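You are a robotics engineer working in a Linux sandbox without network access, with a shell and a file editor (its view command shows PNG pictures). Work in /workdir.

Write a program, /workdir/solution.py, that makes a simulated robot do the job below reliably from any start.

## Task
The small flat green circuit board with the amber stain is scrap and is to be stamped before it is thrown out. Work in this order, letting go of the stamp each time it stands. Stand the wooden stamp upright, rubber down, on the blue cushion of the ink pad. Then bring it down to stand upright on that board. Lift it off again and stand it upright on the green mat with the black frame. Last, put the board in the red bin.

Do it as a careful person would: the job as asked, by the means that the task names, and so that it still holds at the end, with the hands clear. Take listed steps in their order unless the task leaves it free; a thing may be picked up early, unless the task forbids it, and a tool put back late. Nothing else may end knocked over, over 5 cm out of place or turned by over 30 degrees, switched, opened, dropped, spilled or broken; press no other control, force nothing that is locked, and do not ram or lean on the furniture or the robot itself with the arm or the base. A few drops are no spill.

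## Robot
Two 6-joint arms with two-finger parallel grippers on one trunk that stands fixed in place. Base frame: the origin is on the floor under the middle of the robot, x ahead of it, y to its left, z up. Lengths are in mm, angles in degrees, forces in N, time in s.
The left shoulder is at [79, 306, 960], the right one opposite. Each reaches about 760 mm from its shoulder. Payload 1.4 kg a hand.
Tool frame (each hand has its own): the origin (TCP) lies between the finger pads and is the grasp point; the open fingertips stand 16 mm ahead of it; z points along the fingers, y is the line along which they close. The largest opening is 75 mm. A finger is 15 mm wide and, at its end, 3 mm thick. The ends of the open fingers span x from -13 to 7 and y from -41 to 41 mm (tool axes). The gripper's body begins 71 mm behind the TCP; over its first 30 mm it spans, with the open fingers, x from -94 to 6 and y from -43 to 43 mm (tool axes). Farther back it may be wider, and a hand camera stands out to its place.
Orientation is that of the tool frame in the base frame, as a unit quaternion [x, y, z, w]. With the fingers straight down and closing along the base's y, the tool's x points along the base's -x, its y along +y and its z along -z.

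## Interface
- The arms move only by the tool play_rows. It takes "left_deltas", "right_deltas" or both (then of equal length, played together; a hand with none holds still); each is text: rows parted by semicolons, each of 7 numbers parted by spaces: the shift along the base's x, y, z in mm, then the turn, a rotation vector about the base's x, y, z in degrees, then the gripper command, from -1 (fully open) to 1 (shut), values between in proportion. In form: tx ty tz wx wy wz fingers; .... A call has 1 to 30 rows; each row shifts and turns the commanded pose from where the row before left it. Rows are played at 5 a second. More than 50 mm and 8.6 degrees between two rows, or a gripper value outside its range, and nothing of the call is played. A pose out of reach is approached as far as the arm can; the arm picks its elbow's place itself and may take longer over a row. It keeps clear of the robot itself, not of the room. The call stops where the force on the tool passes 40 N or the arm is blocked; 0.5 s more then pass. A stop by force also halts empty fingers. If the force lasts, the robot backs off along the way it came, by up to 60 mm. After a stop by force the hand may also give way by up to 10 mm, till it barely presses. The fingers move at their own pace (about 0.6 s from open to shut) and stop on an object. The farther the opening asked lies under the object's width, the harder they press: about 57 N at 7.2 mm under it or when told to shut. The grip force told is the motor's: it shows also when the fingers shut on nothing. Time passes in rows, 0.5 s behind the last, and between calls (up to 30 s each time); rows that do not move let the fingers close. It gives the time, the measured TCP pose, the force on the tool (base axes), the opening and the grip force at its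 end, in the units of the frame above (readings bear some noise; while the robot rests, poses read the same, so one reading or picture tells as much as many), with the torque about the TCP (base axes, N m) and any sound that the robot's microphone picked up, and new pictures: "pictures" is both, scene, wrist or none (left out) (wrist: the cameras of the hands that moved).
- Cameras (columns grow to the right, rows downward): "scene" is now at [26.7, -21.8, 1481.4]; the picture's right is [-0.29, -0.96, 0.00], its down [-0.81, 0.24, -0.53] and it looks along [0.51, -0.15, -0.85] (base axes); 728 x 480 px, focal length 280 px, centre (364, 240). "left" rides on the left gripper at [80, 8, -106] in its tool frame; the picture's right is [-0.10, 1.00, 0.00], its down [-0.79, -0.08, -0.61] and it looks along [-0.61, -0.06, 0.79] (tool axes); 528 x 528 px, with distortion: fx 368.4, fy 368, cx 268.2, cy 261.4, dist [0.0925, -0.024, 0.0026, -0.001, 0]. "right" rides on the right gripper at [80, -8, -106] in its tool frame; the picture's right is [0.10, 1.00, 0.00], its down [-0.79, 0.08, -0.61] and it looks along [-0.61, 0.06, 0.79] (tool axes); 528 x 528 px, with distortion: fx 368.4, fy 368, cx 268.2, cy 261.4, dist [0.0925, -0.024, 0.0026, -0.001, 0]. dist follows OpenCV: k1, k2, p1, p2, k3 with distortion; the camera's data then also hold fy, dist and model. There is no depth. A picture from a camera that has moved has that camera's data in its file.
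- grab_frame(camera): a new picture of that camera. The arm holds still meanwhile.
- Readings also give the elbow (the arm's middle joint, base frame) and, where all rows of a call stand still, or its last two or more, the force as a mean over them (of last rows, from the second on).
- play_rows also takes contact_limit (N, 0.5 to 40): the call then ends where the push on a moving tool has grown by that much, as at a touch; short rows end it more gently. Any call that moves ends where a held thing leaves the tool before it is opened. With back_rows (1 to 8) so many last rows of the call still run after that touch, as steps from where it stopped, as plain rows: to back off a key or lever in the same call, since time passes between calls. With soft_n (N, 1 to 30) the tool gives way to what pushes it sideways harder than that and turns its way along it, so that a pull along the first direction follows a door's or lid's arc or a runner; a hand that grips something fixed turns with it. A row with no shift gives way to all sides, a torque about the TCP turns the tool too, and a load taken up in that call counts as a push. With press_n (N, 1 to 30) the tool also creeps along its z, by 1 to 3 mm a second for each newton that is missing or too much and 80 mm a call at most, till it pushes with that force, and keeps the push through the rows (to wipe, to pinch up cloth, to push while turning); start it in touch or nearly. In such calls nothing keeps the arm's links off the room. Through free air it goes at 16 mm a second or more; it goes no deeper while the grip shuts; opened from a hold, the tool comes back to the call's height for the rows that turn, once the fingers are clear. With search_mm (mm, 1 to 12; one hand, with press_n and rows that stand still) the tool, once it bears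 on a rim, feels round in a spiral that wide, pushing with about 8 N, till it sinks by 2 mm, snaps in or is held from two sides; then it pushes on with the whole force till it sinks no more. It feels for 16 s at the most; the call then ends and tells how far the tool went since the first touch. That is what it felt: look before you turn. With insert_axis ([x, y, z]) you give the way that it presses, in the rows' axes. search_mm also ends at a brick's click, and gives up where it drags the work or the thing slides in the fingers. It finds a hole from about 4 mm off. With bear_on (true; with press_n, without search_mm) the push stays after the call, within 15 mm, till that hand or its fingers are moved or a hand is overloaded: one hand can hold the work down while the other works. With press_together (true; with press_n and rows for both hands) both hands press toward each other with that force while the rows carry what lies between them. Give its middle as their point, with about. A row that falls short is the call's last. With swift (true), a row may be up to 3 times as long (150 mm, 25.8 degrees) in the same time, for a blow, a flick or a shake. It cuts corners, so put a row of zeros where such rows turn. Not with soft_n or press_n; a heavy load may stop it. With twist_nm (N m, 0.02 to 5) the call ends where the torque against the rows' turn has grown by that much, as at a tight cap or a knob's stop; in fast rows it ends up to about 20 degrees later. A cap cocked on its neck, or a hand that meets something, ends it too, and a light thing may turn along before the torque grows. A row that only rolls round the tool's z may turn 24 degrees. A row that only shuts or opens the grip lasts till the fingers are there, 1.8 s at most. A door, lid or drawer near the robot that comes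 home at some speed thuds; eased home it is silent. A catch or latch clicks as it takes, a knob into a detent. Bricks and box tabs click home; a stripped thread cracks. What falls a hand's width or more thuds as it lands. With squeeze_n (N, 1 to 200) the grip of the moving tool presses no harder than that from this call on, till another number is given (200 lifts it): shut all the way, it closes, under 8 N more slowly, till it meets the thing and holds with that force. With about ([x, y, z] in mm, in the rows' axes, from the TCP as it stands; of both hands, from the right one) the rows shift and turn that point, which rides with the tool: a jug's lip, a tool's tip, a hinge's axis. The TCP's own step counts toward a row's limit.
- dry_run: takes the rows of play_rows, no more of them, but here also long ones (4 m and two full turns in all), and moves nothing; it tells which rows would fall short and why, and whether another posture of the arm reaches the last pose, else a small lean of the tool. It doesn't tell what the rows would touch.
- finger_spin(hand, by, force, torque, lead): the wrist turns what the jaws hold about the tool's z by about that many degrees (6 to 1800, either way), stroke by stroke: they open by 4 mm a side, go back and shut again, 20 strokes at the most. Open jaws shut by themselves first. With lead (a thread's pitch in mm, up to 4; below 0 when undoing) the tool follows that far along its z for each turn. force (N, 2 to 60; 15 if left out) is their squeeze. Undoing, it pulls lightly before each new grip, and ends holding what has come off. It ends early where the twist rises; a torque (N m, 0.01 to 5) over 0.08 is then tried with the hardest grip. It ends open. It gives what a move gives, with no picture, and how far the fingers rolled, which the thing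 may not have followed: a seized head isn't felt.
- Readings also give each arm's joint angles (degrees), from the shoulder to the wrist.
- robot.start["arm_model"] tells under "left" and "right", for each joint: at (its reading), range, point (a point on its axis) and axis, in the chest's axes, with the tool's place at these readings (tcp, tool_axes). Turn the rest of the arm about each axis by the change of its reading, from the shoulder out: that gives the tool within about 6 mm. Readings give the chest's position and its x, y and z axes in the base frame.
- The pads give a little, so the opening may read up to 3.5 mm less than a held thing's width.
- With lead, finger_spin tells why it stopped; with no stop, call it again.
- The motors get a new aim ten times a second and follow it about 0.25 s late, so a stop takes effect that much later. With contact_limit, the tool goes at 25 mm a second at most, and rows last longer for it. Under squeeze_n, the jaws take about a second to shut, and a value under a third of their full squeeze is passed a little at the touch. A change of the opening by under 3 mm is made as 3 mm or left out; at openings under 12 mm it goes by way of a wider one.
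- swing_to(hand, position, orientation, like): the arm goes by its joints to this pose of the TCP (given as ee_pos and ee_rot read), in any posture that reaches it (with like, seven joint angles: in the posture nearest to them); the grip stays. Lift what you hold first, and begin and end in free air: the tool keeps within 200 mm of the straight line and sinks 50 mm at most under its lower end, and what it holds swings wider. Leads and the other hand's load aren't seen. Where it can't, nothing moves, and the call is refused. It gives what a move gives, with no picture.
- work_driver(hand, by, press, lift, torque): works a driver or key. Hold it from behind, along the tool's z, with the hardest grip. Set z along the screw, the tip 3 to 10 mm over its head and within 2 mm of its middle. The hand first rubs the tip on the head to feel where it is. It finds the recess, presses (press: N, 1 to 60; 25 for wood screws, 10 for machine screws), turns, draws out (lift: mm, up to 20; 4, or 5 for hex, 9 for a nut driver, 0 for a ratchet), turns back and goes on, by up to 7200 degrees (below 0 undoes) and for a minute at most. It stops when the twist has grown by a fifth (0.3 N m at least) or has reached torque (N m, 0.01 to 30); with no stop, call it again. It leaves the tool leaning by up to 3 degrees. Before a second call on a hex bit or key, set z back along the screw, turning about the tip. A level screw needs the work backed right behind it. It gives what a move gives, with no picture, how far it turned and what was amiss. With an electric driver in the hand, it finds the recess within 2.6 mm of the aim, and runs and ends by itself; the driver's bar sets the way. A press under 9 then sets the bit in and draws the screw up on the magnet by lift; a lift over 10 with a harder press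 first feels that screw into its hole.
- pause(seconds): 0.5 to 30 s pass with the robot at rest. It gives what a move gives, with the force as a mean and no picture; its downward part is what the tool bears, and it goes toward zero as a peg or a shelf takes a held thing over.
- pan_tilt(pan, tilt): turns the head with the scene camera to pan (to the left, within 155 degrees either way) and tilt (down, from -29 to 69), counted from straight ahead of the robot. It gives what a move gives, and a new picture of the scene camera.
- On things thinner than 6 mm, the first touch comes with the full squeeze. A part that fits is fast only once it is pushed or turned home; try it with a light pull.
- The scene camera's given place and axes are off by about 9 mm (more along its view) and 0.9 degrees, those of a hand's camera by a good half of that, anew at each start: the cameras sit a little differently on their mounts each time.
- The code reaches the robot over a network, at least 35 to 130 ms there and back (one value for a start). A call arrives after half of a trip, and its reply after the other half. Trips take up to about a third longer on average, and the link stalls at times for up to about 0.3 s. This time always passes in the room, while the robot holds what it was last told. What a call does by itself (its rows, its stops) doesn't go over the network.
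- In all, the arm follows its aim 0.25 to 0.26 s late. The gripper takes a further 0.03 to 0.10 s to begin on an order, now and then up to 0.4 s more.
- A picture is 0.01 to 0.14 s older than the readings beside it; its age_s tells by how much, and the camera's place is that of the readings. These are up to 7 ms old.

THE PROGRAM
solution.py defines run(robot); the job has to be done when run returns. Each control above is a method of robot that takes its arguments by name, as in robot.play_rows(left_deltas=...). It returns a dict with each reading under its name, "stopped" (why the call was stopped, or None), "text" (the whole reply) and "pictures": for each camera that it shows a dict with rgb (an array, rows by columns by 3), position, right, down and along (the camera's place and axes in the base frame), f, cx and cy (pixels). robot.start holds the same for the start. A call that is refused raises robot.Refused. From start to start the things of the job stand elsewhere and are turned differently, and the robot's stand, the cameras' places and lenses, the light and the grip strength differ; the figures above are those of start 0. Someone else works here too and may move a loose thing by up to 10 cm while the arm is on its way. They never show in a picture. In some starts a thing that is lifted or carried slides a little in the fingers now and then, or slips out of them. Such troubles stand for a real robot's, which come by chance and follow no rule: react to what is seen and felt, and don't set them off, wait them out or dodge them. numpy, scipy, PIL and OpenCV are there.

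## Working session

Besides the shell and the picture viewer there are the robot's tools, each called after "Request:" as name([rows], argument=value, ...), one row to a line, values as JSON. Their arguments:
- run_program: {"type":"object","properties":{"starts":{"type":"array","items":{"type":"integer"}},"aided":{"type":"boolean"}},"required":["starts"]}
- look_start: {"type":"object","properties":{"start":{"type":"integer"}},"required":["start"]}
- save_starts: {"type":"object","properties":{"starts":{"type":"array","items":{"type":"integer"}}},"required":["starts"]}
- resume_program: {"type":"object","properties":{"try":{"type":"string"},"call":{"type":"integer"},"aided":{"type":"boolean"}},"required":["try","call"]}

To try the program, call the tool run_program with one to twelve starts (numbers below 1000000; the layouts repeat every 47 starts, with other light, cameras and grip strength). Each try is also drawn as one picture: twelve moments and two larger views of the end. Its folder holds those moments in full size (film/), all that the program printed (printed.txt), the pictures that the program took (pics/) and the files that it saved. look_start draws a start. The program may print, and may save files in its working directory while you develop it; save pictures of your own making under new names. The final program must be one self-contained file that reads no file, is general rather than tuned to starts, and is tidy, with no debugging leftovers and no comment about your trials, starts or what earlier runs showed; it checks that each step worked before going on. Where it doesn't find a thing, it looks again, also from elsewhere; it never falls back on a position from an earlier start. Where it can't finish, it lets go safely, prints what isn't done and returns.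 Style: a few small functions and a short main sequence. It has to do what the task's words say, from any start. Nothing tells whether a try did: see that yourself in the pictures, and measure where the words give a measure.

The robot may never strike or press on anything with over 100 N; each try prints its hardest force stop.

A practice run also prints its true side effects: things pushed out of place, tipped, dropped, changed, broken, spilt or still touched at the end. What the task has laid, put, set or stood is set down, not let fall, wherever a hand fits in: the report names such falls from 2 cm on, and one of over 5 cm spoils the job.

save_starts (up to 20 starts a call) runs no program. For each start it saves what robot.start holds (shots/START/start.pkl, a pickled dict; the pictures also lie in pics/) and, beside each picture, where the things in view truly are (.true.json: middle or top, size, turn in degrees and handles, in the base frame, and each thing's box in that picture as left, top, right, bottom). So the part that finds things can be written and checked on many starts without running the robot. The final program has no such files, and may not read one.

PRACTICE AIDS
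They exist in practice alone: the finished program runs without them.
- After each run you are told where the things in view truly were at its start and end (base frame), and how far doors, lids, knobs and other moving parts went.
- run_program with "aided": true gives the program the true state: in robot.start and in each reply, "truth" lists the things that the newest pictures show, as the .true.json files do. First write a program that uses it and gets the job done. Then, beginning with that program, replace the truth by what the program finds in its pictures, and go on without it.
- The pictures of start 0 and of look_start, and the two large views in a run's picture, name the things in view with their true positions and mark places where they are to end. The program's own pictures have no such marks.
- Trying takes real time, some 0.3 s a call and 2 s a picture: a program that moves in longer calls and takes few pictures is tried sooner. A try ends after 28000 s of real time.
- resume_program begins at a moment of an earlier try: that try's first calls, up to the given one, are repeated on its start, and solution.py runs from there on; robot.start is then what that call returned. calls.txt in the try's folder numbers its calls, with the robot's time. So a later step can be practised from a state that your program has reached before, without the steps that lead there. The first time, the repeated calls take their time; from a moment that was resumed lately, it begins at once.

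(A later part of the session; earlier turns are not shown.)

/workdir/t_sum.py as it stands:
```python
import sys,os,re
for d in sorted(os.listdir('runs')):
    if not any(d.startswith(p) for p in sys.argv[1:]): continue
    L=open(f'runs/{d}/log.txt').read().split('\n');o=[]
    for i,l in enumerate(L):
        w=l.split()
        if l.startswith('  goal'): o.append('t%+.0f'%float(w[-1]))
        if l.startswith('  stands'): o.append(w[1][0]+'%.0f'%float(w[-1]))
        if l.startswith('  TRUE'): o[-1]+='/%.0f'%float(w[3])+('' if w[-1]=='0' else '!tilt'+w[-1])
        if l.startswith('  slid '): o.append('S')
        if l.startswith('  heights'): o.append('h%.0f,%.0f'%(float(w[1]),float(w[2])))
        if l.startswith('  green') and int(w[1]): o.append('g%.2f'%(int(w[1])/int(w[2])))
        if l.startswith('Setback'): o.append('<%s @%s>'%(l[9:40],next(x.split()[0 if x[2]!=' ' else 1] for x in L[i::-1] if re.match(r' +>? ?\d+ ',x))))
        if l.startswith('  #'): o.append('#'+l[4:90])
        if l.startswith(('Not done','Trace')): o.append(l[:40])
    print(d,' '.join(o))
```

Request:
run_program(starts=[14,22,24,25,26,27,28,29,31,32], aided=true)

```text
start 14: the program ran to its end; ended at 359 s after 187 calls; force stops 0; side effects: none; picture: runs/020_start14/film.png
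truly, at the start (base frame, mm): rubber stamp middle [550.0, 256.0, 924.0], turned 97.0 degrees; ink pad top [369.0, 123.0, 899.0], turned -4.0 degrees; freshly soldered board middle [398.0, 8.0, 887.0], turned -177.0 degrees; cleaning jig middle [690.0, -100.0, 889.0], turned -90.0 degrees; red reject bin top [418.0, -198.0, 888.0], turned -21.0 degrees; red reject bin middle [419.0, -199.0, 907.0], turned -21.0 degrees; ink pad middle [371.0, 159.0, 893.0], turned -4.0 degrees; route card middle [620.0, 350.0, 886.0], turned -90.0 degrees; hexagon socket middle [655.0, -431.0, 916.0], turned to 0.0 degrees (shut 0.0, open 360.0); grey screw dish middle [660.0, -330.0, 892.0], turned -90.0 degrees; driver spindle middle [655.0, -455.0, 916.0], slid to -0.0 (shut 0.0, open 8.0); antistatic brush middle [640.0, 220.0, 902.0], turned -80.0 degrees; amber standoff driver middle [673.0, -570.0, 913.0], turned -180.0 degrees
truly, at the end (base frame, mm): rubber stamp middle [698.0, -99.0, 927.0], turned 1.0 degrees; ink pad top [369.0, 123.0, 899.0], turned -3.0 degrees; freshly soldered board middle [411.0, -199.0, 923.0], turned 159.0 degrees; cleaning jig middle [690.0, -100.0, 889.0], turned -90.0 degrees; red reject bin top [420.0, -203.0, 888.0], turned -21.0 degrees; red reject bin middle [421.0, -204.0, 907.0], turned -21.0 degrees
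truly, parts that move: hexagon socket turns from 0 (shut) to 360 (open) degrees: 0 at the start, 0 to 0 on the way, 0 at the end; driver spindle slides from 0 (shut) to 8 (open) mm: -0 at the start, -0 to -0 on the way, -0 at the end; conveyor main switch turns from -45 (shut) to 45 (open) degrees: 45 at the start, 45 to 45 on the way, 45 at the end; green send button slides from 0 (shut) to 4 (open) mm: -0 at the start, -0 to -0 on the way, -0 at the end; bowl feeder switch turns from -12 (shut) to 12 (open) degrees: -12 at the start, -12 to -12 on the way, -12 at the end; red stop button slides from 0 (shut) to 4 (open) mm: -0 at the start, -0 to -0 on the way, -0 at the end; feed rate dial turns from -45 (shut) to 45 (open) degrees: -45 at the start, -45 to -45 on the way, -45 at the end; blue return button slides from 0 (shut) to 4 (open) mm: -0 at the start, -0 to -0 on the way, -0 at the end
Setback: the left arm stopped: out of reach.
Setback: the left arm stopped: out of reach.
Done.
end t 358.7 calls 184 cpu 59

start 22: the program ran to its end; ended at 309 s after 177 calls; force stops 0; side effects: none; picture: runs/020_start22/film.png
truly, at the start (base frame, mm): rubber stamp middle [506.0, 328.0, 924.0], turned -35.0 degrees; ink pad top [497.0, 158.0, 899.0], turned 177.0 degrees; freshly soldered board middle [542.0, -75.0, 887.0], turned -74.0 degrees; cleaning jig middle [690.0, -100.0, 889.0], turned -90.0 degrees; red reject bin top [506.0, -295.0, 888.0], turned 53.0 degrees; red reject bin middle [507.0, -294.0, 907.0], turned 53.0 degrees; ink pad middle [495.0, 122.0, 893.0], turned 177.0 degrees; route card middle [620.0, 350.0, 886.0], turned -90.0 degrees; hexagon socket middle [655.0, -431.0, 916.0], turned to 0.0 degrees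 (shut 0.0, open 360.0); grey screw dish middle [660.0, -330.0, 892.0], turned -90.0 degrees; driver spindle middle [655.0, -455.0, 916.0], slid to -0.0 (shut 0.0, open 8.0); antistatic brush middle [640.0, 162.0, 902.0], turned -80.0 degrees; amber standoff driver middle [673.0, -570.0, 913.0], turned -180.0 degrees
truly, at the end (base frame, mm): rubber stamp middle [688.0, -96.0, 927.0], turned -89.0 degrees; ink pad top [497.0, 158.0, 899.0], turned 177.0 degrees; freshly soldered board middle [494.0, -299.0, 925.0], turned -125.0 degrees; cleaning jig middle [690.0, -100.0, 889.0], turned -90.0 degrees; red reject bin middle [500.0, -304.0, 907.0], turned 56.0 degrees
truly, parts that move: hexagon socket turns from 0 (shut) to 360 (open) degrees: 0 at the start, 0 to 0 on the way, 0 at the end; driver spindle slides from 0 (shut) to 8 (open) mm: -0 at the start, -0 to -0 on the way, -0 at the end; conveyor main switch turns from -45 (shut) to 45 (open) degrees: 45 at the start, 45 to 45 on the way, 45 at the end; bowl feeder switch turns from -12 (shut) to 12 (open) degrees: -12 at the start, -12 to -12 on the way, -12 at the end; green send button slides from 0 (shut) to 4 (open) mm: -0 at the start, -0 to -0 on the way, -0 at the end; feed rate dial turns from -45 (shut) to 45 (open) degrees: -45 at the start, -45 to -45 on the way, -45 at the end; red stop button slides from 0 (shut) to 4 (open) mm: -0 at the start, -0 to -0 on the way, -0 at the end; blue return button slides from 0 (shut) to 4 (open) mm: -0 at the start, -0 to -0 on the way, -0 at the end
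Done.
end t 309.0 calls 177 cpu 47

start 24: the program ran to its end; ended at 277 s after 119 calls; force stops 0; side effects: none; picture: runs/020_start24/film.png
truly, at the start (base frame, mm): rubber stamp middle [455.0, 190.0, 924.0], turned -15.0 degrees; ink pad top [407.0, 63.0, 899.0], turned -81.0 degrees; freshly soldered board middle [389.0, -116.0, 887.0], turned -25.0 degrees; cleaning jig middle [690.0, -100.0, 889.0], turned -90.0 degrees; red reject bin top [481.0, -411.0, 888.0], turned -178.0 degrees; red reject bin middle [480.0, -411.0, 907.0], turned -178.0 degrees; route card middle [620.0, 350.0, 886.0], turned -90.0 degrees; ink pad middle [443.0, 68.0, 893.0], turned -81.0 degrees; hexagon socket middle [655.0, -431.0, 916.0], turned to 0.0 degrees (shut 0.0, open 360.0); grey screw dish middle [660.0, -330.0, 892.0], turned -90.0 degrees; driver spindle middle [655.0, -455.0, 916.0], slid to -0.0 (shut 0.0, open 8.0); antistatic brush middle [576.0, 130.0, 902.0], turned -80.0 degrees; amber standoff driver middle [673.0, -570.0, 913.0], turned -180.0 degrees
truly, at the end (base frame, mm): rubber stamp middle [391.0, -115.0, 929.0], turned -25.0 degrees; ink pad top [407.0, 62.0, 899.0], turned -81.0 degrees; freshly soldered board middle [389.0, -116.0, 887.0], turned -25.0 degrees; cleaning jig middle [690.0, -100.0, 889.0], turned -90.0 degrees; red reject bin top [481.0, -411.0, 888.0], turned -178.0 degrees; red reject bin middle [480.0, -411.0, 907.0], turned -178.0 degrees
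truly, parts that move: hexagon socket turns from 0 (shut) to 360 (open) degrees: 0 at the start, 0 to 0 on the way, 0 at the end; driver spindle slides from 0 (shut) to 8 (open) mm: -0 at the start, -0 to -0 on the way, -0 at the end; conveyor main switch turns from -45 (shut) to 45 (open) degrees: 45 at the start, 45 to 45 on the way, 45 at the end; bowl feeder switch turns from -12 (shut) to 12 (open) degrees: -12 at the start, -12 to -12 on the way, -12 at the end; feed rate dial turns from -45 (shut) to 45 (open) degrees: -45 at the start, -45 to -45 on the way, -45 at the end; green send button slides from 0 (shut) to 4 (open) mm: -0 at the start, -0 to -0 on the way, -0 at the end; red stop button slides from 0 (shut) to 4 (open) mm: -0 at the start, -0 to -0 on the way, -0 at the end; blue return button slides from 0 (shut) to 4 (open) mm: -0 at the start, -0 to -0 on the way, -0 at the end
Setback: the stamp is not where it was.
Setback: the stamp is not where it was.
Setback: the stamp is not where it was.
Setback: the stamp is not where it was.
Setback: the stamp is not where it was.
Not done: stand the stamp on the mat; put the board in the bin.
end t 277.0 calls 119 cpu 46

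start 25: the program ran to its end; ended at 417 s after 217 calls; force stops 0; side effects: none; picture: runs/020_start25/film.png
truly, at the start (base frame, mm): rubber stamp middle [478.0, 342.0, 924.0], turned -169.0 degrees; ink pad top [474.0, 222.0, 899.0], turned -90.0 degrees; freshly soldered board middle [501.0, 24.0, 887.0], turned -47.0 degrees; cleaning jig middle [690.0, -100.0, 889.0], turned -90.0 degrees; red reject bin top [493.0, -216.0, 888.0], turned -52.0 degrees; red reject bin middle [494.0, -217.0, 907.0], turned -52.0 degrees; ink pad middle [510.0, 222.0, 893.0], turned -90.0 degrees; route card middle [620.0, 350.0, 886.0], turned -90.0 degrees; hexagon socket middle [655.0, -431.0, 916.0], turned to 0.0 degrees (shut 0.0, open 360.0); grey screw dish middle [660.0, -330.0, 892.0], turned -90.0 degrees; driver spindle middle [655.0, -455.0, 916.0], slid to -0.0 (shut 0.0, open 8.0); antistatic brush middle [640.0, 222.0, 902.0], turned -80.0 degrees; amber standoff driver middle [673.0, -570.0, 913.0], turned -180.0 degrees
truly, at the end (base frame, mm): rubber stamp middle [704.0, -95.0, 927.0], turned -82.0 degrees; ink pad top [474.0, 222.0, 899.0], turned -90.0 degrees; freshly soldered board middle [358.0, 66.0, 887.0], turned -56.0 degrees; cleaning jig middle [690.0, -100.0, 889.0], turned -90.0 degrees; red reject bin top [493.0, -216.0, 888.0], turned -52.0 degrees
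truly, parts that move: hexagon socket turns from 0 (shut) to 360 (open) degrees: 0 at the start, 0 to 0 on the way, 0 at the end; driver spindle slides from 0 (shut) to 8 (open) mm: -0 at the start, -0 to -0 on the way, -0 at the end; feed rate dial turns from -45 (shut) to 45 (open) degrees: -45 at the start, -45 to -45 on the way, -45 at the end; bowl feeder switch turns from -12 (shut) to 12 (open) degrees: -12 at the start, -12 to -12 on the way, -12 at the end; conveyor main switch turns from -45 (shut) to 45 (open) degrees: 45 at the start, 45 to 45 on the way, 45 at the end; green send button slides from 0 (shut) to 4 (open) mm: -0 at the start, -0 to -0 on the way, -0 at the end; blue return button slides from 0 (shut) to 4 (open) mm: -0 at the start, -0 to -0 on the way, -0 at the end; red stop button slides from 0 (shut) to 4 (open) mm: -0 at the start, -0 to -0 on the way, -0 at the end
Setback: the board is not where it was.
Setback: the right arm stopped: out of reach.
Setback: the right arm stopped: out of reach.
Setback: the right arm stopped: out of reach.
Setback: the right arm stopped: out of reach.
Not done: put the board in the bin.
end t 417.2 calls 217 cpu 74

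start 26: the program ran to its end; ended at 351 s after 190 calls; force stops 0; side effects: none; picture: runs/020_start26/film.png
truly, at the start (base frame, mm): rubber stamp middle [431.0, 359.0, 924.0], turned -18.0 degrees; ink pad top [460.0, 132.0, 899.0], turned -88.0 degrees; freshly soldered board middle [470.0, -194.0, 887.0], turned -4.0 degrees; cleaning jig middle [690.0, -100.0, 889.0], turned -90.0 degrees; red reject bin top [469.0, -402.0, 888.0], turned 164.0 degrees; red reject bin middle [468.0, -402.0, 907.0], turned 164.0 degrees; ink pad middle [496.0, 133.0, 893.0], turned -88.0 degrees; route card middle [620.0, 350.0, 886.0], turned -90.0 degrees; hexagon socket middle [655.0, -431.0, 916.0], turned to 0.0 degrees (shut 0.0, open 360.0); driver spindle middle [655.0, -455.0, 916.0], slid to -0.0 (shut 0.0, open 8.0); grey screw dish middle [660.0, -330.0, 892.0], turned -90.0 degrees; antistatic brush middle [615.0, 130.0, 902.0], turned -80.0 degrees; amber standoff driver middle [673.0, -570.0, 913.0], turned -180.0 degrees
truly, at the end (base frame, mm): rubber stamp middle [696.0, -96.0, 927.0], turned 177.0 degrees; ink pad top [460.0, 132.0, 899.0], turned -88.0 degrees; freshly soldered board middle [516.0, -404.0, 923.0], turned -12.0 degrees; cleaning jig middle [690.0, -100.0, 889.0], turned -90.0 degrees; red reject bin top [469.0, -402.0, 888.0], turned 164.0 degrees; red reject bin middle [468.0, -401.0, 907.0], turned 164.0 degrees
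truly, parts that move: hexagon socket turns from 0 (shut) to 360 (open) degrees: 0 at the start, 0 to 0 on the way, 0 at the end; driver spindle slides from 0 (shut) to 8 (open) mm: -0 at the start, -0 to -0 on the way, -0 at the end; feed rate dial turns from -45 (shut) to 45 (open) degrees: -45 at the start, -45 to -45 on the way, -45 at the end; bowl feeder switch turns from -12 (shut) to 12 (open) degrees: -12 at the start, -12 to -12 on the way, -12 at the end; conveyor main switch turns from -45 (shut) to 45 (open) degrees: 45 at the start, 45 to 45 on the way, 45 at the end; green send button slides from 0 (shut) to 4 (open) mm: -0 at the start, -0 to -0 on the way, -0 at the end; red stop button slides from 0 (shut) to 4 (open) mm: -0 at the start, -0 to -0 on the way, -0 at the end; blue return button slides from 0 (shut) to 4 (open) mm: -0 at the start, -0 to -0 on the way, -0 at the end
Setback: the board is not where it was.
Done.
end t 351.2 calls 190 cpu 57

start 27: the program ran to its end; ended at 330 s after 186 calls; force stops 0; side effects: none; picture: runs/020_start27/film.png
truly, at the start (base frame, mm): rubber stamp middle [361.0, 204.0, 924.0], turned -126.0 degrees; ink pad top [522.0, 118.0, 899.0], turned -13.0 degrees; freshly soldered board middle [487.0, -137.0, 887.0], turned 180.0 degrees; cleaning jig middle [690.0, -100.0, 889.0], turned -90.0 degrees; red reject bin top [505.0, -292.0, 888.0], turned -90.0 degrees; red reject bin middle [505.0, -294.0, 907.0], turned -90.0 degrees; route card middle [620.0, 350.0, 886.0], turned -90.0 degrees; ink pad middle [530.0, 153.0, 893.0], turned -13.0 degrees; hexagon socket middle [655.0, -431.0, 916.0], turned to 0.0 degrees (shut 0.0, open 360.0); grey screw dish middle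 [660.0, -330.0, 892.0], turned -90.0 degrees; driver spindle middle [655.0, -455.0, 916.0], slid to -0.0 (shut 0.0, open 8.0); antistatic brush middle [640.0, 174.0, 902.0], turned -80.0 degrees; amber standoff driver middle [673.0, -570.0, 913.0], turned -180.0 degrees
truly, at the end (base frame, mm): rubber stamp middle [692.0, -97.0, 927.0], turned 180.0 degrees; ink pad top [522.0, 118.0, 899.0], turned -13.0 degrees; freshly soldered board middle [511.0, -288.0, 923.0], turned 90.0 degrees; cleaning jig middle [690.0, -100.0, 889.0], turned -90.0 degrees; red reject bin middle [512.0, -298.0, 907.0], turned -90.0 degrees
truly, parts that move: hexagon socket turns from 0 (shut) to 360 (open) degrees: 0 at the start, 0 to 0 on the way, 0 at the end; driver spindle slides from 0 (shut) to 8 (open) mm: -0 at the start, -0 to -0 on the way, -0 at the end; feed rate dial turns from -45 (shut) to 45 (open) degrees: -45 at the start, -45 to -45 on the way, -45 at the end; bowl feeder switch turns from -12 (shut) to 12 (open) degrees: -12 at the start, -12 to -12 on the way, -12 at the end; conveyor main switch turns from -45 (shut) to 45 (open) degrees: 45 at the start, 45 to 45 on the way, 45 at the end; green send button slides from 0 (shut) to 4 (open) mm: -0 at the start, -0 to -0 on the way, -0 at the end; red stop button slides from 0 (shut) to 4 (open) mm: -0 at the start, -0 to -0 on the way, -0 at the end; blue return button slides from 0 (shut) to 4 (open) mm: -0 at the start, -0 to -0 on the way, -0 at the end
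Done.
end t 330.2 calls 186 cpu 43

start 28: the program ran to its end; ended at 310 s after 177 calls; force stops 0; side effects: none; picture: runs/020_start28/film.png
truly, at the start (base frame, mm): rubber stamp middle [370.0, 182.0, 924.0], turned 116.0 degrees; ink pad top [563.0, 56.0, 899.0], turned 85.0 degrees; freshly soldered board middle [526.0, -179.0, 887.0], turned -69.0 degrees; cleaning jig middle [690.0, -200.0, 889.0], turned -90.0 degrees; red reject bin top [408.0, -471.0, 888.0], turned -179.0 degrees; red reject bin middle [407.0, -471.0, 907.0], turned -179.0 degrees; route card middle [620.0, 250.0, 886.0], turned -90.0 degrees; ink pad middle [527.0, 59.0, 893.0], turned 85.0 degrees; steel screw middle [637.0, -409.0, 891.0], turned -53.0 degrees; hexagon socket middle [655.0, -531.0, 916.0], turned to 0.0 degrees (shut 0.0, open 360.0); driver spindle middle [655.0, -555.0, 916.0], slid to -0.0 (shut 0.0, open 8.0); steel screw middle [657.0, -445.0, 891.0], turned -17.0 degrees
truly, at the end (base frame, mm): rubber stamp middle [694.0, -200.0, 927.0], turned 90.0 degrees; ink pad top [563.0, 56.0, 899.0], turned 85.0 degrees; freshly soldered board middle [421.0, -478.0, 924.0], turned 175.0 degrees; cleaning jig middle [690.0, -200.0, 889.0], turned -90.0 degrees; red reject bin middle [423.0, -481.0, 907.0], turned 175.0 degrees
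truly, parts that move: hexagon socket turns from 0 (shut) to 360 (open) degrees: 0 at the start, 0 to 0 on the way, 0 at the end; driver spindle slides from 0 (shut) to 8 (open) mm: -0 at the start, -0 to -0 on the way, -0 at the end; conveyor main switch turns from -45 (shut) to 45 (open) degrees: 45 at the start, 45 to 45 on the way, 45 at the end; green send button slides from 0 (shut) to 4 (open) mm: -0 at the start, -0 to -0 on the way, -0 at the end; red stop button slides from 0 (shut) to 4 (open) mm: -0 at the start, -0 to -0 on the way, -0 at the end; blue return button slides from 0 (shut) to 4 (open) mm: -0 at the start, -0 to -0 on the way, -0 at the end; bowl feeder switch turns from -12 (shut) to 12 (open) degrees: -12 at the start, -12 to -12 on the way, -12 at the end; feed rate dial turns from -45 (shut) to 45 (open) degrees: -44.9 at the start, -44.9 to -44.9 on the way, -44.9 at the end
Done.
end t 310.3 calls 177 cpu 43

start 29: the program ran to its end; ended at 361 s after 209 calls; force stops 0; side effects: none; picture: runs/020_start29/film.png
truly, at the start (base frame, mm): rubber stamp middle [540.0, 328.0, 924.0], turned -112.0 degrees; ink pad top [528.0, 62.0, 899.0], turned 57.0 degrees; freshly soldered board middle [456.0, -83.0, 887.0], turned 168.0 degrees; cleaning jig middle [690.0, -150.0, 889.0], turned -90.0 degrees; red reject bin top [488.0, -437.0, 888.0], turned -88.0 degrees; red reject bin middle [488.0, -438.0, 907.0], turned -88.0 degrees; route card middle [620.0, 300.0, 886.0], turned -90.0 degrees; grey screw dish middle [660.0, -380.0, 892.0], turned -90.0 degrees; hexagon socket middle [655.0, -481.0, 916.0], turned to 0.0 degrees (shut 0.0, open 360.0); ink pad middle [498.0, 82.0, 893.0], turned 57.0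 degrees; driver spindle middle [655.0, -505.0, 916.0], slid to -0.0 (shut 0.0, open 8.0); antistatic brush middle [640.0, 118.0, 902.0], turned -80.0 degrees; amber standoff driver middle [673.0, -620.0, 913.0], turned -180.0 degrees
truly, at the end (base frame, mm): rubber stamp middle [687.0, -148.0, 927.0], turned 92.0 degrees; ink pad top [528.0, 62.0, 899.0], turned 57.0 degrees; freshly soldered board middle [502.0, -429.0, 923.0], turned 92.0 degrees; cleaning jig middle [690.0, -150.0, 889.0], turned -90.0 degrees; red reject bin middle [504.0, -441.0, 907.0], turned -88.0 degrees
truly, parts that move: hexagon socket turns from 0 (shut) to 360 (open) degrees: 0 at the start, 0 to 0 on the way, 0 at the end; driver spindle slides from 0 (shut) to 8 (open) mm: -0 at the start, -0 to -0 on the way, -0 at the end; feed rate dial turns from -45 (shut) to 45 (open) degrees: -45 at the start, -45 to -45 on the way, -45 at the end; bowl feeder switch turns from -12 (shut) to 12 (open) degrees: -12 at the start, -12 to -12 on the way, -12 at the end; blue return button slides from 0 (shut) to 4 (open) mm: -0 at the start, -0 to -0 on the way, -0 at the end; red stop button slides from 0 (shut) to 4 (open) mm: -0 at the start, -0 to -0 on the way, -0 at the end; conveyor main switch turns from -45 (shut) to 45 (open) degrees: 45 at the start, 45 to 45 on the way, 45 at the end; green send button slides from 0 (shut) to 4 (open) mm: -0 at the start, -0 to -0 on the way, -0 at the end
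Setback: the stamp does not stand upright on the cushion.
Done.
end t 361.4 calls 209 cpu 55

start 31: the program ran to its end; ended at 313 s after 181 calls; force stops 0; side effects: none; picture: runs/020_start31/film.png
truly, at the start (base frame, mm): rubber stamp middle [410.0, 223.0, 924.0], turned -160.0 degrees; ink pad top [513.0, -9.0, 899.0], turned 138.0 degrees; freshly soldered board middle [464.0, -200.0, 887.0], turned 2.0 degrees; cleaning jig middle [690.0, -200.0, 889.0], turned -90.0 degrees; red reject bin middle [479.0, -503.0, 907.0], turned -122.0 degrees; route card middle [620.0, 250.0, 886.0], turned -90.0 degrees; grey screw dish middle [660.0, -430.0, 892.0], turned -90.0 degrees; hexagon socket middle [655.0, -531.0, 916.0], turned to 0.0 degrees (shut 0.0, open 360.0); driver spindle middle [655.0, -555.0, 916.0], slid to -0.0 (shut 0.0, open 8.0); ink pad middle [489.0, -36.0, 893.0], turned 138.0 degrees
truly, at the end (base frame, mm): rubber stamp middle [679.0, -205.0, 927.0], turned 103.0 degrees; ink pad top [513.0, -9.0, 899.0], turned 138.0 degrees; freshly soldered board middle [369.0, -272.0, 887.0], turned 27.0 degrees; cleaning jig middle [690.0, -200.0, 889.0], turned -90.0 degrees; red reject bin top [480.0, -502.0, 888.0], turned -122.0 degrees; ink pad middle [489.0, -36.0, 893.0], turned 138.0 degrees; red reject bin middle [479.0, -503.0, 907.0], turned -122.0 degrees; steel screw middle [636.0, -445.0, 891.0], turned -41.0 degrees; steel screw middle [658.0, -409.0, 891.0], turned -29.0 degrees; grey screw dish middle [660.0, -430.0, 892.0], turned -90.0 degrees; steel screw middle [657.0, -445.0, 891.0], turned -17.0 degrees; antistatic brush middle [640.0, 3.0, 902.0], turned -80.0 degrees; steel screw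 middle [680.0, -409.0, 891.0], turned -5.0 degrees
truly, parts that move: hexagon socket turns from 0 (shut) to 360 (open) degrees: 0 at the start, 0 to 0 on the way, 0 at the end; driver spindle slides from 0 (shut) to 8 (open) mm: -0 at the start, -0 to -0 on the way, -0 at the end; feed rate dial turns from -45 (shut) to 45 (open) degrees: -45 at the start, -45 to -45 on the way, -45 at the end; conveyor main switch turns from -45 (shut) to 45 (open) degrees: 45 at the start, 45 to 45 on the way, 45 at the end; red stop button slides from 0 (shut) to 4 (open) mm: -0 at the start, -0 to -0 on the way, -0 at the end; blue return button slides from 0 (shut) to 4 (open) mm: -0 at the start, -0 to -0 on the way, -0 at the end; green send button slides from 0 (shut) to 4 (open) mm: -0 at the start, -0 to -0 on the way, -0 at the end; bowl feeder switch turns from -12 (shut) to 12 (open) degrees: -12 at the start, -12 to -12 on the way, -12 at the end
Setback: the right arm stopped: out of reach.
Setback: the right arm stopped: out of reach.
Setback: the right arm stopped: out of reach.
Setback: the right arm stopped: out of reach.
Setback: the right arm stopped: out of reach.
Setback: the right arm stopped: out of reach.
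Setback: the right arm stopped: out of reach.
Setback: the right arm stopped: out of reach.
Setback: the right arm stopped: out of reach.
Setback: the right arm stopped: out of reach.
Not done: put the board in the bin.
end t 313.1 calls 181 cpu 40

start 32: the program ran to its end; ended at 434 s after 266 calls; force stops 0; side effects: none; picture: runs/020_start32/film.png
truly, at the start (base frame, mm): rubber stamp middle [504.0, 318.0, 924.0], turned -179.0 degrees; ink pad top [411.0, 219.0, 899.0], turned -167.0 degrees; freshly soldered board middle [388.0, 20.0, 887.0], turned -173.0 degrees; cleaning jig middle [690.0, 0.0, 889.0], turned -90.0 degrees; red reject bin top [396.0, -245.0, 888.0], turned -170.0 degrees; red reject bin middle [395.0, -245.0, 907.0], turned -170.0 degrees; ink pad middle [419.0, 184.0, 893.0], turned -167.0 degrees; antistatic brush middle [580.0, 230.0, 902.0], turned -80.0 degrees; route card middle [620.0, 450.0, 886.0], turned -90.0 degrees; driver spindle middle [655.0, -355.0, 916.0], slid to -0.0 (shut 0.0, open 8.0); hexagon socket middle [655.0, -331.0, 916.0], turned to 0.0 degrees (shut 0.0, open 360.0); amber standoff driver middle [673.0, -470.0, 913.0], turned -180.0 degrees; grey screw dish middle [660.0, -230.0, 892.0], turned -90.0 degrees; flux cleaner pot middle [700.0, 210.0, 918.0], turned -90.0 degrees
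truly, at the end (base frame, mm): rubber stamp middle [697.0, 1.0, 927.0], turned -168.0 degrees; ink pad top [411.0, 219.0, 899.0], turned -168.0 degrees; freshly soldered board middle [416.0, -250.0, 925.0], turned -171.0 degrees; cleaning jig middle [690.0, 0.0, 889.0], turned -90.0 degrees; red reject bin middle [417.0, -256.0, 907.0], turned -174.0 degrees; hexagon socket middle [655.0, -331.0, 916.0], turned to 0.0 degrees (shut 0.0, open 360.0); driver spindle middle [655.0, -355.0, 916.0], slid to -0.0 (shut 0.0, open 8.0); steel screw middle [657.0, -245.0, 891.0], turned -17.0 degrees; grey screw dish middle [660.0, -230.0, 892.0], turned -90.0 degrees; steel screw middle [658.0, -209.0, 891.0], turned -29.0 degrees; ink pad middle [419.0, 184.0, 893.0], turned -168.0 degrees; steel screw middle [679.0, -246.0, 891.0], turned 7.0 degrees; amber standoff driver middle [673.0, -470.0, 913.0], turned -180.0 degrees; steel screw middle [680.0, -209.0, 891.0], turned -5.0 degrees
truly, parts that move: driver spindle slides from 0 (shut) to 8 (open) mm: -0 at the start, -0 to -0 on the way, -0 at the end; hexagon socket turns from 0 (shut) to 360 (open) degrees: 0 at the start, 0 to 0 on the way, 0 at the end; conveyor main switch turns from -45 (shut) to 45 (open) degrees: 45 at the start, 45 to 45 on the way, 45 at the end; green send button slides from 0 (shut) to 4 (open) mm: -0 at the start, -0 to -0 on the way, -0 at the end; bowl feeder switch turns from -12 (shut) to 12 (open) degrees: -12 at the start, -12 to -12 on the way, -12 at the end; red stop button slides from 0 (shut) to 4 (open) mm: -0 at the start, -0 to -0 on the way, -0 at the end; feed rate dial turns from -45 (shut) to 45 (open) degrees: -45 at the start, -45 to -45 on the way, -45 at the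 end; blue return button slides from 0 (shut) to 4 (open) mm: -0 at the start, -0 to -0 on the way, -0 at the end
Setback: the stamp does not stand upright on the board.
Setback: the stamp does not stand upright on the board.
Setback: the right arm stopped: out of reach.
Setback: the right arm stopped: out of reach.
Setback: the right arm stopped: out of reach.
Setback: the right arm stopped: out of reach.
Setback: the right arm stopped: out of reach.
Setback: the right arm stopped: out of reach.
Setback: the right arm stopped: out of reach.
Setback: the right arm stopped: out of reach.
Setback: the right arm stopped: out of reach.
Setback: the right arm stopped: out of reach.
Not done: put the board in the bin.
end t 433.9 calls 253 cpu 61
```

```bash
cd /workdir; python t_sum.py 020
```

```text
020_start14 t-0 c10/12 t+0 b31/30 t-11 m14/14 S h-7,-6 #172 play_rows None left hand out of reach, approached as far as the arm can: row 12 (r <the left arm stopped: out of re @172> #180 play_rows None left hand out of reach, approached as far as the arm can: row 12 (r <the left arm stopped: out of re @180> g0.71
020_start22 t-1 c15/15 t+1 b28/29 t-1 m35/34 S S h-2,2 g0.53
020_start24 t-1 c15/16 t-1 b32/33 <the stamp is not where it was. @83> <the stamp is not where it was. @91> <the stamp is not where it was. @99> <the stamp is not where it was. @107> <the stamp is not where it was. @115> Not done: stand the stamp on the mat; pu
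020_start25 t+0 c14/16 t+1 b33/33 t+9 m17/19 <the board is not where it was. @126> S S #171 play_rows None right hand out of reach, approached as far as the arm can: row 3 (r <the right arm stopped: out of r @171> #185 play_rows None right hand out of reach, approached as far as the arm can: row 3 (r <the right arm stopped: out of r @185> #199 play_rows None right hand out of reach, approached as far as the arm can: row 3 (r <the right arm stopped: out of r @199> #213 play_rows None right hand out of reach, approached as far as the arm can: row 3 (r <the right arm stopped: out of r @213> Not done: put the board in the bin.
020_start26 t+1 c14/14 t-1 b33/34 t-14 m14/15 <the board is not where it was. @128> S h5,6 g0.46
020_start27 t+2 c14/15 t+2 b30/31 t-11 m19/20 S S h-4,-4 g0.37
020_start28 t+2 c5/10 t-0 b31/30 t-8 m31/33 S S h-4,-3 g0.43
020_start29 t+1 c1/6 <the stamp does not stand uprigh @43> t+0 c2/8 t+2 b30/30 t-2 m32/33 S S h-7,-5 g0.37
020_start31 t+0 c11/10 t+0 b32/32 t+4 m17/20 S S #152 play_rows None right hand out of reach, approached as far as the arm can: row 1 (r <the right arm stopped: out of r @152> #155 play_rows None right hand out of reach, approached as far as the arm can: row 2 (r <the right arm stopped: out of r @155> #158 play_rows None right hand out of reach, approached as far as the arm can: row 2 (r <the right arm stopped: out of r @158> #161 play_rows None right hand out of reach, approached as far as the arm can: row 2 (r <the right arm stopped: out of r @161> #164 play_rows None right hand out of reach, approached as far as the arm can: row 2 (r <the right arm stopped: out of r @164> #167 play_rows None right hand out of reach, approached as far as the arm can: row 2 (r <the right arm stopped: out of r @167> #170 play_rows None right hand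 out of reach, approached as far as the arm can: row 2 (r <the right arm stopped: out of r @170> #173 play_rows None right hand out of reach, approached as far as the arm can: row 2 (r <the right arm stopped: out of r @173> #176 play_rows None right hand out of reach, approached as far as the arm can: row 2 (r <the right arm stopped: out of r @176> #179 play_rows None right hand out of reach, approached as far as the arm can: row 2 (r <the right arm stopped: out of r @179> Not done: put the board in the bin.
020_start32 t-1 c13/14 t-1 b32/34 <the stamp does not stand uprigh @76> t-0 b32/31 <the stamp does not stand uprigh @114> t+1 b33/33 t-5 m14/13 S h-5,-3 #233 play_rows None right hand out of reach, approached as far as the arm can: row 10 ( <the right arm stopped: out of r @233> #236 play_rows None right hand out of reach, approached as far as the arm can: row 3 (r <the right arm stopped: out of r @236> #238 play_rows None right hand out of reach, approached as far as the arm can: row 2 (r <the right arm stopped: out of r @238> #240 play_rows None right hand out of reach, approached as far as the arm can: row 2 (r <the right arm stopped: out of r @240> #242 play_rows None right hand out of reach, approached as far as the arm can: row 2 (r <the right arm stopped: out of r @242> #244 play_rows None right hand out of reach, approached as far as the arm can: row 2 (r <the right arm stopped: out of r @244> #246 play_rows None right hand out of reach, approached as far as the arm can: row 2 (r <the right arm stopped: out of r @246> #248 play_rows None right hand out of reach, approached as far as the arm can: row 2 (r <the right arm stopped: out of r @248> #250 play_rows None right hand out of reach, approached as far as the arm can: row 2 (r <the right arm stopped: out of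 r @250> #252 play_rows None right hand out of reach, approached as far as the arm can: row 2 (r <the right arm stopped: out of r @252> Not done: put the board in the bin.
```

```bash
cd /workdir; for x in 31:152 32:233 25:171; do s=${x%:*}; n=${x#*:}; echo == $s; grep -v '^   \*\|head ov' runs/020_start$s/log.txt | grep -B5 -A3 "^  # $n " | cut -c1-290; done; grep -A1 "^  # 15[58] " runs/020_start31/log.txt | cut -c1-290; grep "^152\|^ *152" runs/020_start31/calls.txt | cut -c1-400
```

```text
== 31
  149 find board hand ov 0.99 [ 372.7 -276.2  885. ] yaw 22 lean 0.0 err [ 3.7 -4.2] -5 true z 885.0 tilt 0 [ 1.1  2.5 -0.1 -1.5]
  edge 89 328.50000000000045
  board plan: here 0.41 there 0.14 0.16 inside 44 goal 38.0 60.0 10.0
   > 150 follow travel approach [ 263.6 -238.   952.8] lag [-1.8  2.3  0.1  1.   0.2 -0.4] F [ 0.7 -0.1  1.9] w 74.9
  151 find board hand ov 0.99 [ 362.  -269.8  885. ] yaw 25 lean 0.0 err [-7.   2.2] -2 true z 885.0 tilt 0 [-0.   3.9 -7.8  4.1]
  # 152 play_rows None right hand out of reach, approached as far as the arm can: row 1 (row 1: the arm would meet the robot's body; short by 7.0 mm and 4.0 degrees)
   > 152 follow travel approach [ 263.1 -238.   952.5] lag [10.6  3.   5.5 -4.6  5.5 -2.6] F [-0.6 -1.2  2.2] w 74.9
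Setback: the right arm stopped: out of reach.
   > 153 grip let_go let_go [ 189.6  530.3 1068.9] lag [-0.4  0.3 -0.2  0.2 -0.1 -0.1] F [ 0.2 -0.2  0.6] w 74.9
== 32
   > 229 follow move touch_down [ 347.7 -227.8  946.5] lag [ 3.6 -0.8 13.7 -1.1 -1.9 -0.4] F [-0.6  1.1  5.7] w 3.4
  heights -4.665949611334554 -2.996053523922569
   > 230 follow relax seat_board [ 348.1 -228.6  947. ] lag [ 0.4 -0.8  0.5 -0.6 -0.1  0.1] F [-0.8  0.   2.3] w 3.4
   > 231 grip seat_board bin_board [ 348.1 -228.5  946.9] lag [ 0.4 -0.7  0.4 -0.4 -0.2  0.1] F [0.4 0.4 0.2] w 16.0
   > 232 follow move seat_board [ 296.  -210.2  964.9] lag [ 0.  -2.5 -3.3  0.1  0.2  0.4] F [ 1.1 -2.4 -0.4] w 16.0
  # 233 play_rows None right hand out of reach, approached as far as the arm can: row 10 (row 10: the arm would meet the robot's body; short by 4.0 mm and 1.0 degrees)
   > 233 follow travel park [ 265.9 -299.9  997.5] lag [ 75.9 230.1 -78.5 -53.9  13.3  62.6] F [ 0.2 -2.1 -2. ] w 16.0
Setback: the right arm stopped: out of reach.
   > 234 grip let_go let_go [ 190.6  527.3 1084.5] lag [ 0.6 -2.7 -1.2  0.1 -0.   0.1] F [-0.5 -1.   0.5] w 74.8
== 25
  168 find board hand ov 0.99 [353.8  82.9 885. ] yaw 125 lean 0.0 err [-4.2 16.9] 1 true z 885.0 tilt 0 [ 2.2  3.3 -1.1 -6.8]
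  edge 30 314.55000000000075
  board plan: here 0.14 there 0.08 0.09 inside 39 goal 34.0 -30.0 0.0
   > 169 follow travel approach [224.6  58.8 959.4] lag [ 0.4 -0.4  1.5  0.5  0.4 -0.3] F [ 0.2 -0.7  1.4] w 75.0
  170 find board hand ov 0.98 [346.1  75.  885. ] yaw 122 lean 0.0 err [-11.9   9. ] -2 true z 885.0 tilt 0 [ 3.   2.3 -2.5  3.2]
  # 171 play_rows None right hand out of reach, approached as far as the arm can: row 3 (row 3: the arm would meet the other arm; short by 5.0 mm and 0.0 degrees)
   > 171 follow travel approach [237.1 112.7 953.3] lag [-1.6 -4.7  5.4 -0.  -0.4  1. ] F [  3.  -12.9  -0.2] w 75.0
Setback: the right arm stopped: out of reach.
   > 172 grip let_go let_go [ 191.3  529.8 1078. ] lag [ 1.3 -0.2 -0.1  0.   0.1  0.2] F [-0.3  0.1 -0.5] w 75.0
  # 155 play_rows None right hand out of reach, approached as far as the arm can: row 2 (row 2: the arm would meet the robot's body; short by 4.0 mm and 1.0 degrees)
   > 155 follow travel park [ 262.7 -238.   952.4] lag [  72.7  292.  -123.5  -72.9   40.5   81.1] F [-0.3 -0.6  1.5] w 74.9
--
  # 158 play_rows None right hand out of reach, approached as far as the arm can: row 2 (row 2: the arm would meet the robot's body; short by 4.0 mm and 1.0 degrees)
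   > 158 follow travel park [ 262.7 -238.1  952.3] lag [  72.7  291.9 -123.6  -73.    40.4   81.1] F [ 2.  -0.9  2. ] w 74.9
152 264.9 s play_rows
```

```bash
cd /workdir; echo == 14;  grep -v '^   [*]' runs/020_start14/log.txt | awk '/heights/{f=1} f' | grep -v 'stamp head' | head -18 | cut -c1-260; echo == 24; grep -v '^   [*]' runs/020_start24/log.txt | grep -B7 -m1 Setback | cut -c1-150; echo == 32;  grep -B5 -m1 Setback runs/020_start32/log.txt | cut -c1-150; echo == 26; awk '/in hand/{f=1} f' runs/020_start26/log.txt | grep -v 'head ov\|^   >' | cut -c1-150 | uniq | head -24
```

```text
== 14
  heights -7.144867188692501 -5.647093771654795
   > 163 follow relax seat_board [ 376.5 -153.1  942. ] lag [-0.2  1.4  0.9  0.3 -0.2 -0. ] F [-0.2 -0.5  1.5] w 3.7
   > 164 grip seat_board bin_board [ 376.5 -153.2  942. ] lag [-0.2  1.3  0.9  0.2 -0.1  0. ] F [-0.2 -1.6  0.6] w 16.3
   > 165 follow move seat_board [ 322.5 -131.2  952.4] lag [-0.3 -2.1 -1.1  0.   0.6 -0.1] F [ 0.7 -3.6  0.4] w 16.3
   > 166 follow travel park [ 189.9 -529.1 1075.7] lag [-0.1  0.9 -1.4 -0.2  0.2  0. ] F [-0.9  2.3 -3.1] w 16.3
  167 find bin head ov 0.00  
  168 find bin head ov 0.00  
  169 find bin head ov 0.00  
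  170 find bin head ov 0.00  
  171 find bin head ov 0.00  
  # 172 play_rows None left hand out of reach, approached as far as the arm can: row 12 (row 12: joint 4 at its end (1 is at the shoulder); short by 9.0 mm and 3.0 degrees)
   > 172 follow travel views [ 374.5  461.7 1057.9] lag [-32.5  11.7   2.6   2.2  -3.1   8.5] F [-2.7 -1.9 -1.9] w 75.1
Setback: the left arm stopped: out of reach.
   > 173 grip let_go let_go [ 189.8 -529.6 1075.9] lag [-0.2  0.4 -1.2 -0.2  0.2  0. ] F [ 0.7  0.2 -0.9] w 75.1
   > 174 follow travel park [ 190.2  528.6 1078.7] lag [ 0.2 -1.4 -1.6 -0.6  0.2 -0.5] F [0.7 0.  0. ] w 75.1
  175 find bin head ov 0.00  
  176 find bin head ov 0.00  
  177 find bin head ov 0.00  
== 24
  TRUE board spare 33.0 tilt 0
  80 find stamp head ov 0.75 [ 396.3 -121.   883.4] yaw 156 lean 1.1 err [ 4.8 -6.6] 1 true z 890.0 tilt 0 
  80 track stamp head ov 0.75 [ 394.5 -120.5  887. ] yaw 156 lean 1.6 err [ 2.5 -6. ] 1 true z 890.0 tilt 0 
  plan mat right 0.29 tilt 60 -2
   > 81 follow travel take_stamp [ 372.8 -204.7  986.9] lag [ -8.6 -14.5   1.3  -0.4   1.6  -5.7] F [-3.7  1.2 -1.4] w 75.0
   > 82 follow travel take_stamp [ 381.  -193.7  982.8] lag [-0.4 -3.5 -2.8 -0.6 -0.  -0.6] F [-3.2  1.7 -1.2] w 75.0
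  83 track stamp hand ov 0.44  
Setback: the stamp is not where it was.
== 32
   > 75 follow travel park [ 189.9  526.1 1082.1] lag [-0.1 -3.9 -2.6 -0.3  0.6 -0.1] F [-1.3 -2.9 -1.7] w 75.1
  76 find stamp head ov 0.73 [366.9  11.7 914.7] yaw -177 lean 103.0 err [16.8 -7.1] -4 true z 890.0 tilt 0 
  76 track stamp head ov 0.72 [364.3  11.6 918.4] yaw -176 lean 102.6 err [14.3 -7.2] -3 true z 890.0 tilt 0 
  stands board spare 32.5
  TRUE board spare 34.0 tilt 0
Setback: the stamp does not stand upright on the board.
== 26
  122 find bin hand ov 0.98 [ 475.8 -396.   885.1] yaw 164 lean 0.0 err [4.4 7. ] -0 true z 885.0 tilt 0 [-1.3 -6.8  1.7  9.1]
  124 find board hand ov 0.99 [ 475.6 -197.9  885.1] yaw -4 lean 0.1 err [ 5.6 -3.9] 0 true z 885.0 tilt 0 [-1.1 -7.2  1.1  6.7]
  edge 0 None
  board plan: here 274174318848.46 there 0.05 0.08 inside 162 goal 34.0 0.0 10.0
  slide plan 1 0.18 0.0 0.0 40.0 20.0
  128 find board hand ov 0.99 [ 430.7 -137.3  885. ] yaw -7 lean 0.0 err [ 0.7 -3.3] -1 true z 885.0 tilt 0 [ 0.7 -6.5  0.3  2.5]
Setback: the board is not where it was.
  green 0 4380 0
  137 find bin hand ov 0.98 [ 475.7 -394.2  885. ] yaw 164 lean 0.1 err [4.4 8.8] -0 true z 885.0 tilt 0 [-1.2 -6.9  0.6  8.4]
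  139 find board hand ov 0.99 [ 436.7 -140.5  885. ] yaw -5 lean 0.0 err [ 6.7 -6.5] 1 true z 885.0 tilt 0 [-1.2 -7.   0.6  6.6]
  edge 57 322.5000000000003
  board plan: here 1745707.13 there 0.07 0.08 inside 114 goal 34.0 0.0 10.0
  slide plan 1 0.27 0.0 0.0 -10.0 15.0
  143 find board hand ov 1.00 [ 436.4 -143.6  885.1] yaw -6 lean 0.1 err [ 6.4 -9.6] 0 true z 885.0 tilt 0 [-3.8 -5.8  0.7  3.8]
  slid [-79.4   0.7  -2.7   0.1  -6.3  10.4] asked [-79.4  -0.1  -0.1   0.1   0.1  10.1]
  155 find board hand ov 0.99 [ 360.8 -138.2  885. ] yaw 3 lean 0.0 err [ 6.8 -8.2] 1 true z 885.0 tilt 0 [-1.2 -7.2  0.3  6.5]
  edge 83 321.2000000000005
  board plan: here 0.13 there 0.08 0.09 inside 40 goal 34.0 -30.0 0.0
   * [([354.0, -130.0, 887.0], 2.0, 0, [885.0, 890.0]), ([468.0, -402.0, 907.0], 164.0, 0, [885.0, 929.0])]
  157 find board hand ov 1.00 [ 383.5 -129.1  885. ] yaw 6 lean 0.0 err [29.5  0.9] 4 true z 885.0 tilt 0 [ -1.2  -5.3   5.8 -10.5]
   * [([354.0, -130.0, 887.0], 2.0, 0, [885.0, 890.0]), ([468.0, -402.0, 907.0], 164.0, 0, [885.0, 929.0])]
  159 track board hand ov 0.99 [ 382.9 -128.8  881.4] yaw 5 lean 0.8 err [28.9  1.2] 3 true z 885.0 tilt 0 [ -1.2  -5.3   5.8 -10.5]
   * [([354.0, -130.0, 887.0], 2.0, 0, [885.0, 890.0]), ([468.0, -402.0, 907.0], 164.0, 0, [885.0, 929.0])]
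   * [([382.0, -130.0, 926.0], -6.0, 19, [896.0, 956.0]), ([468.0, -402.0, 907.0], 164.0, 0, [885.0, 929.0])]
```

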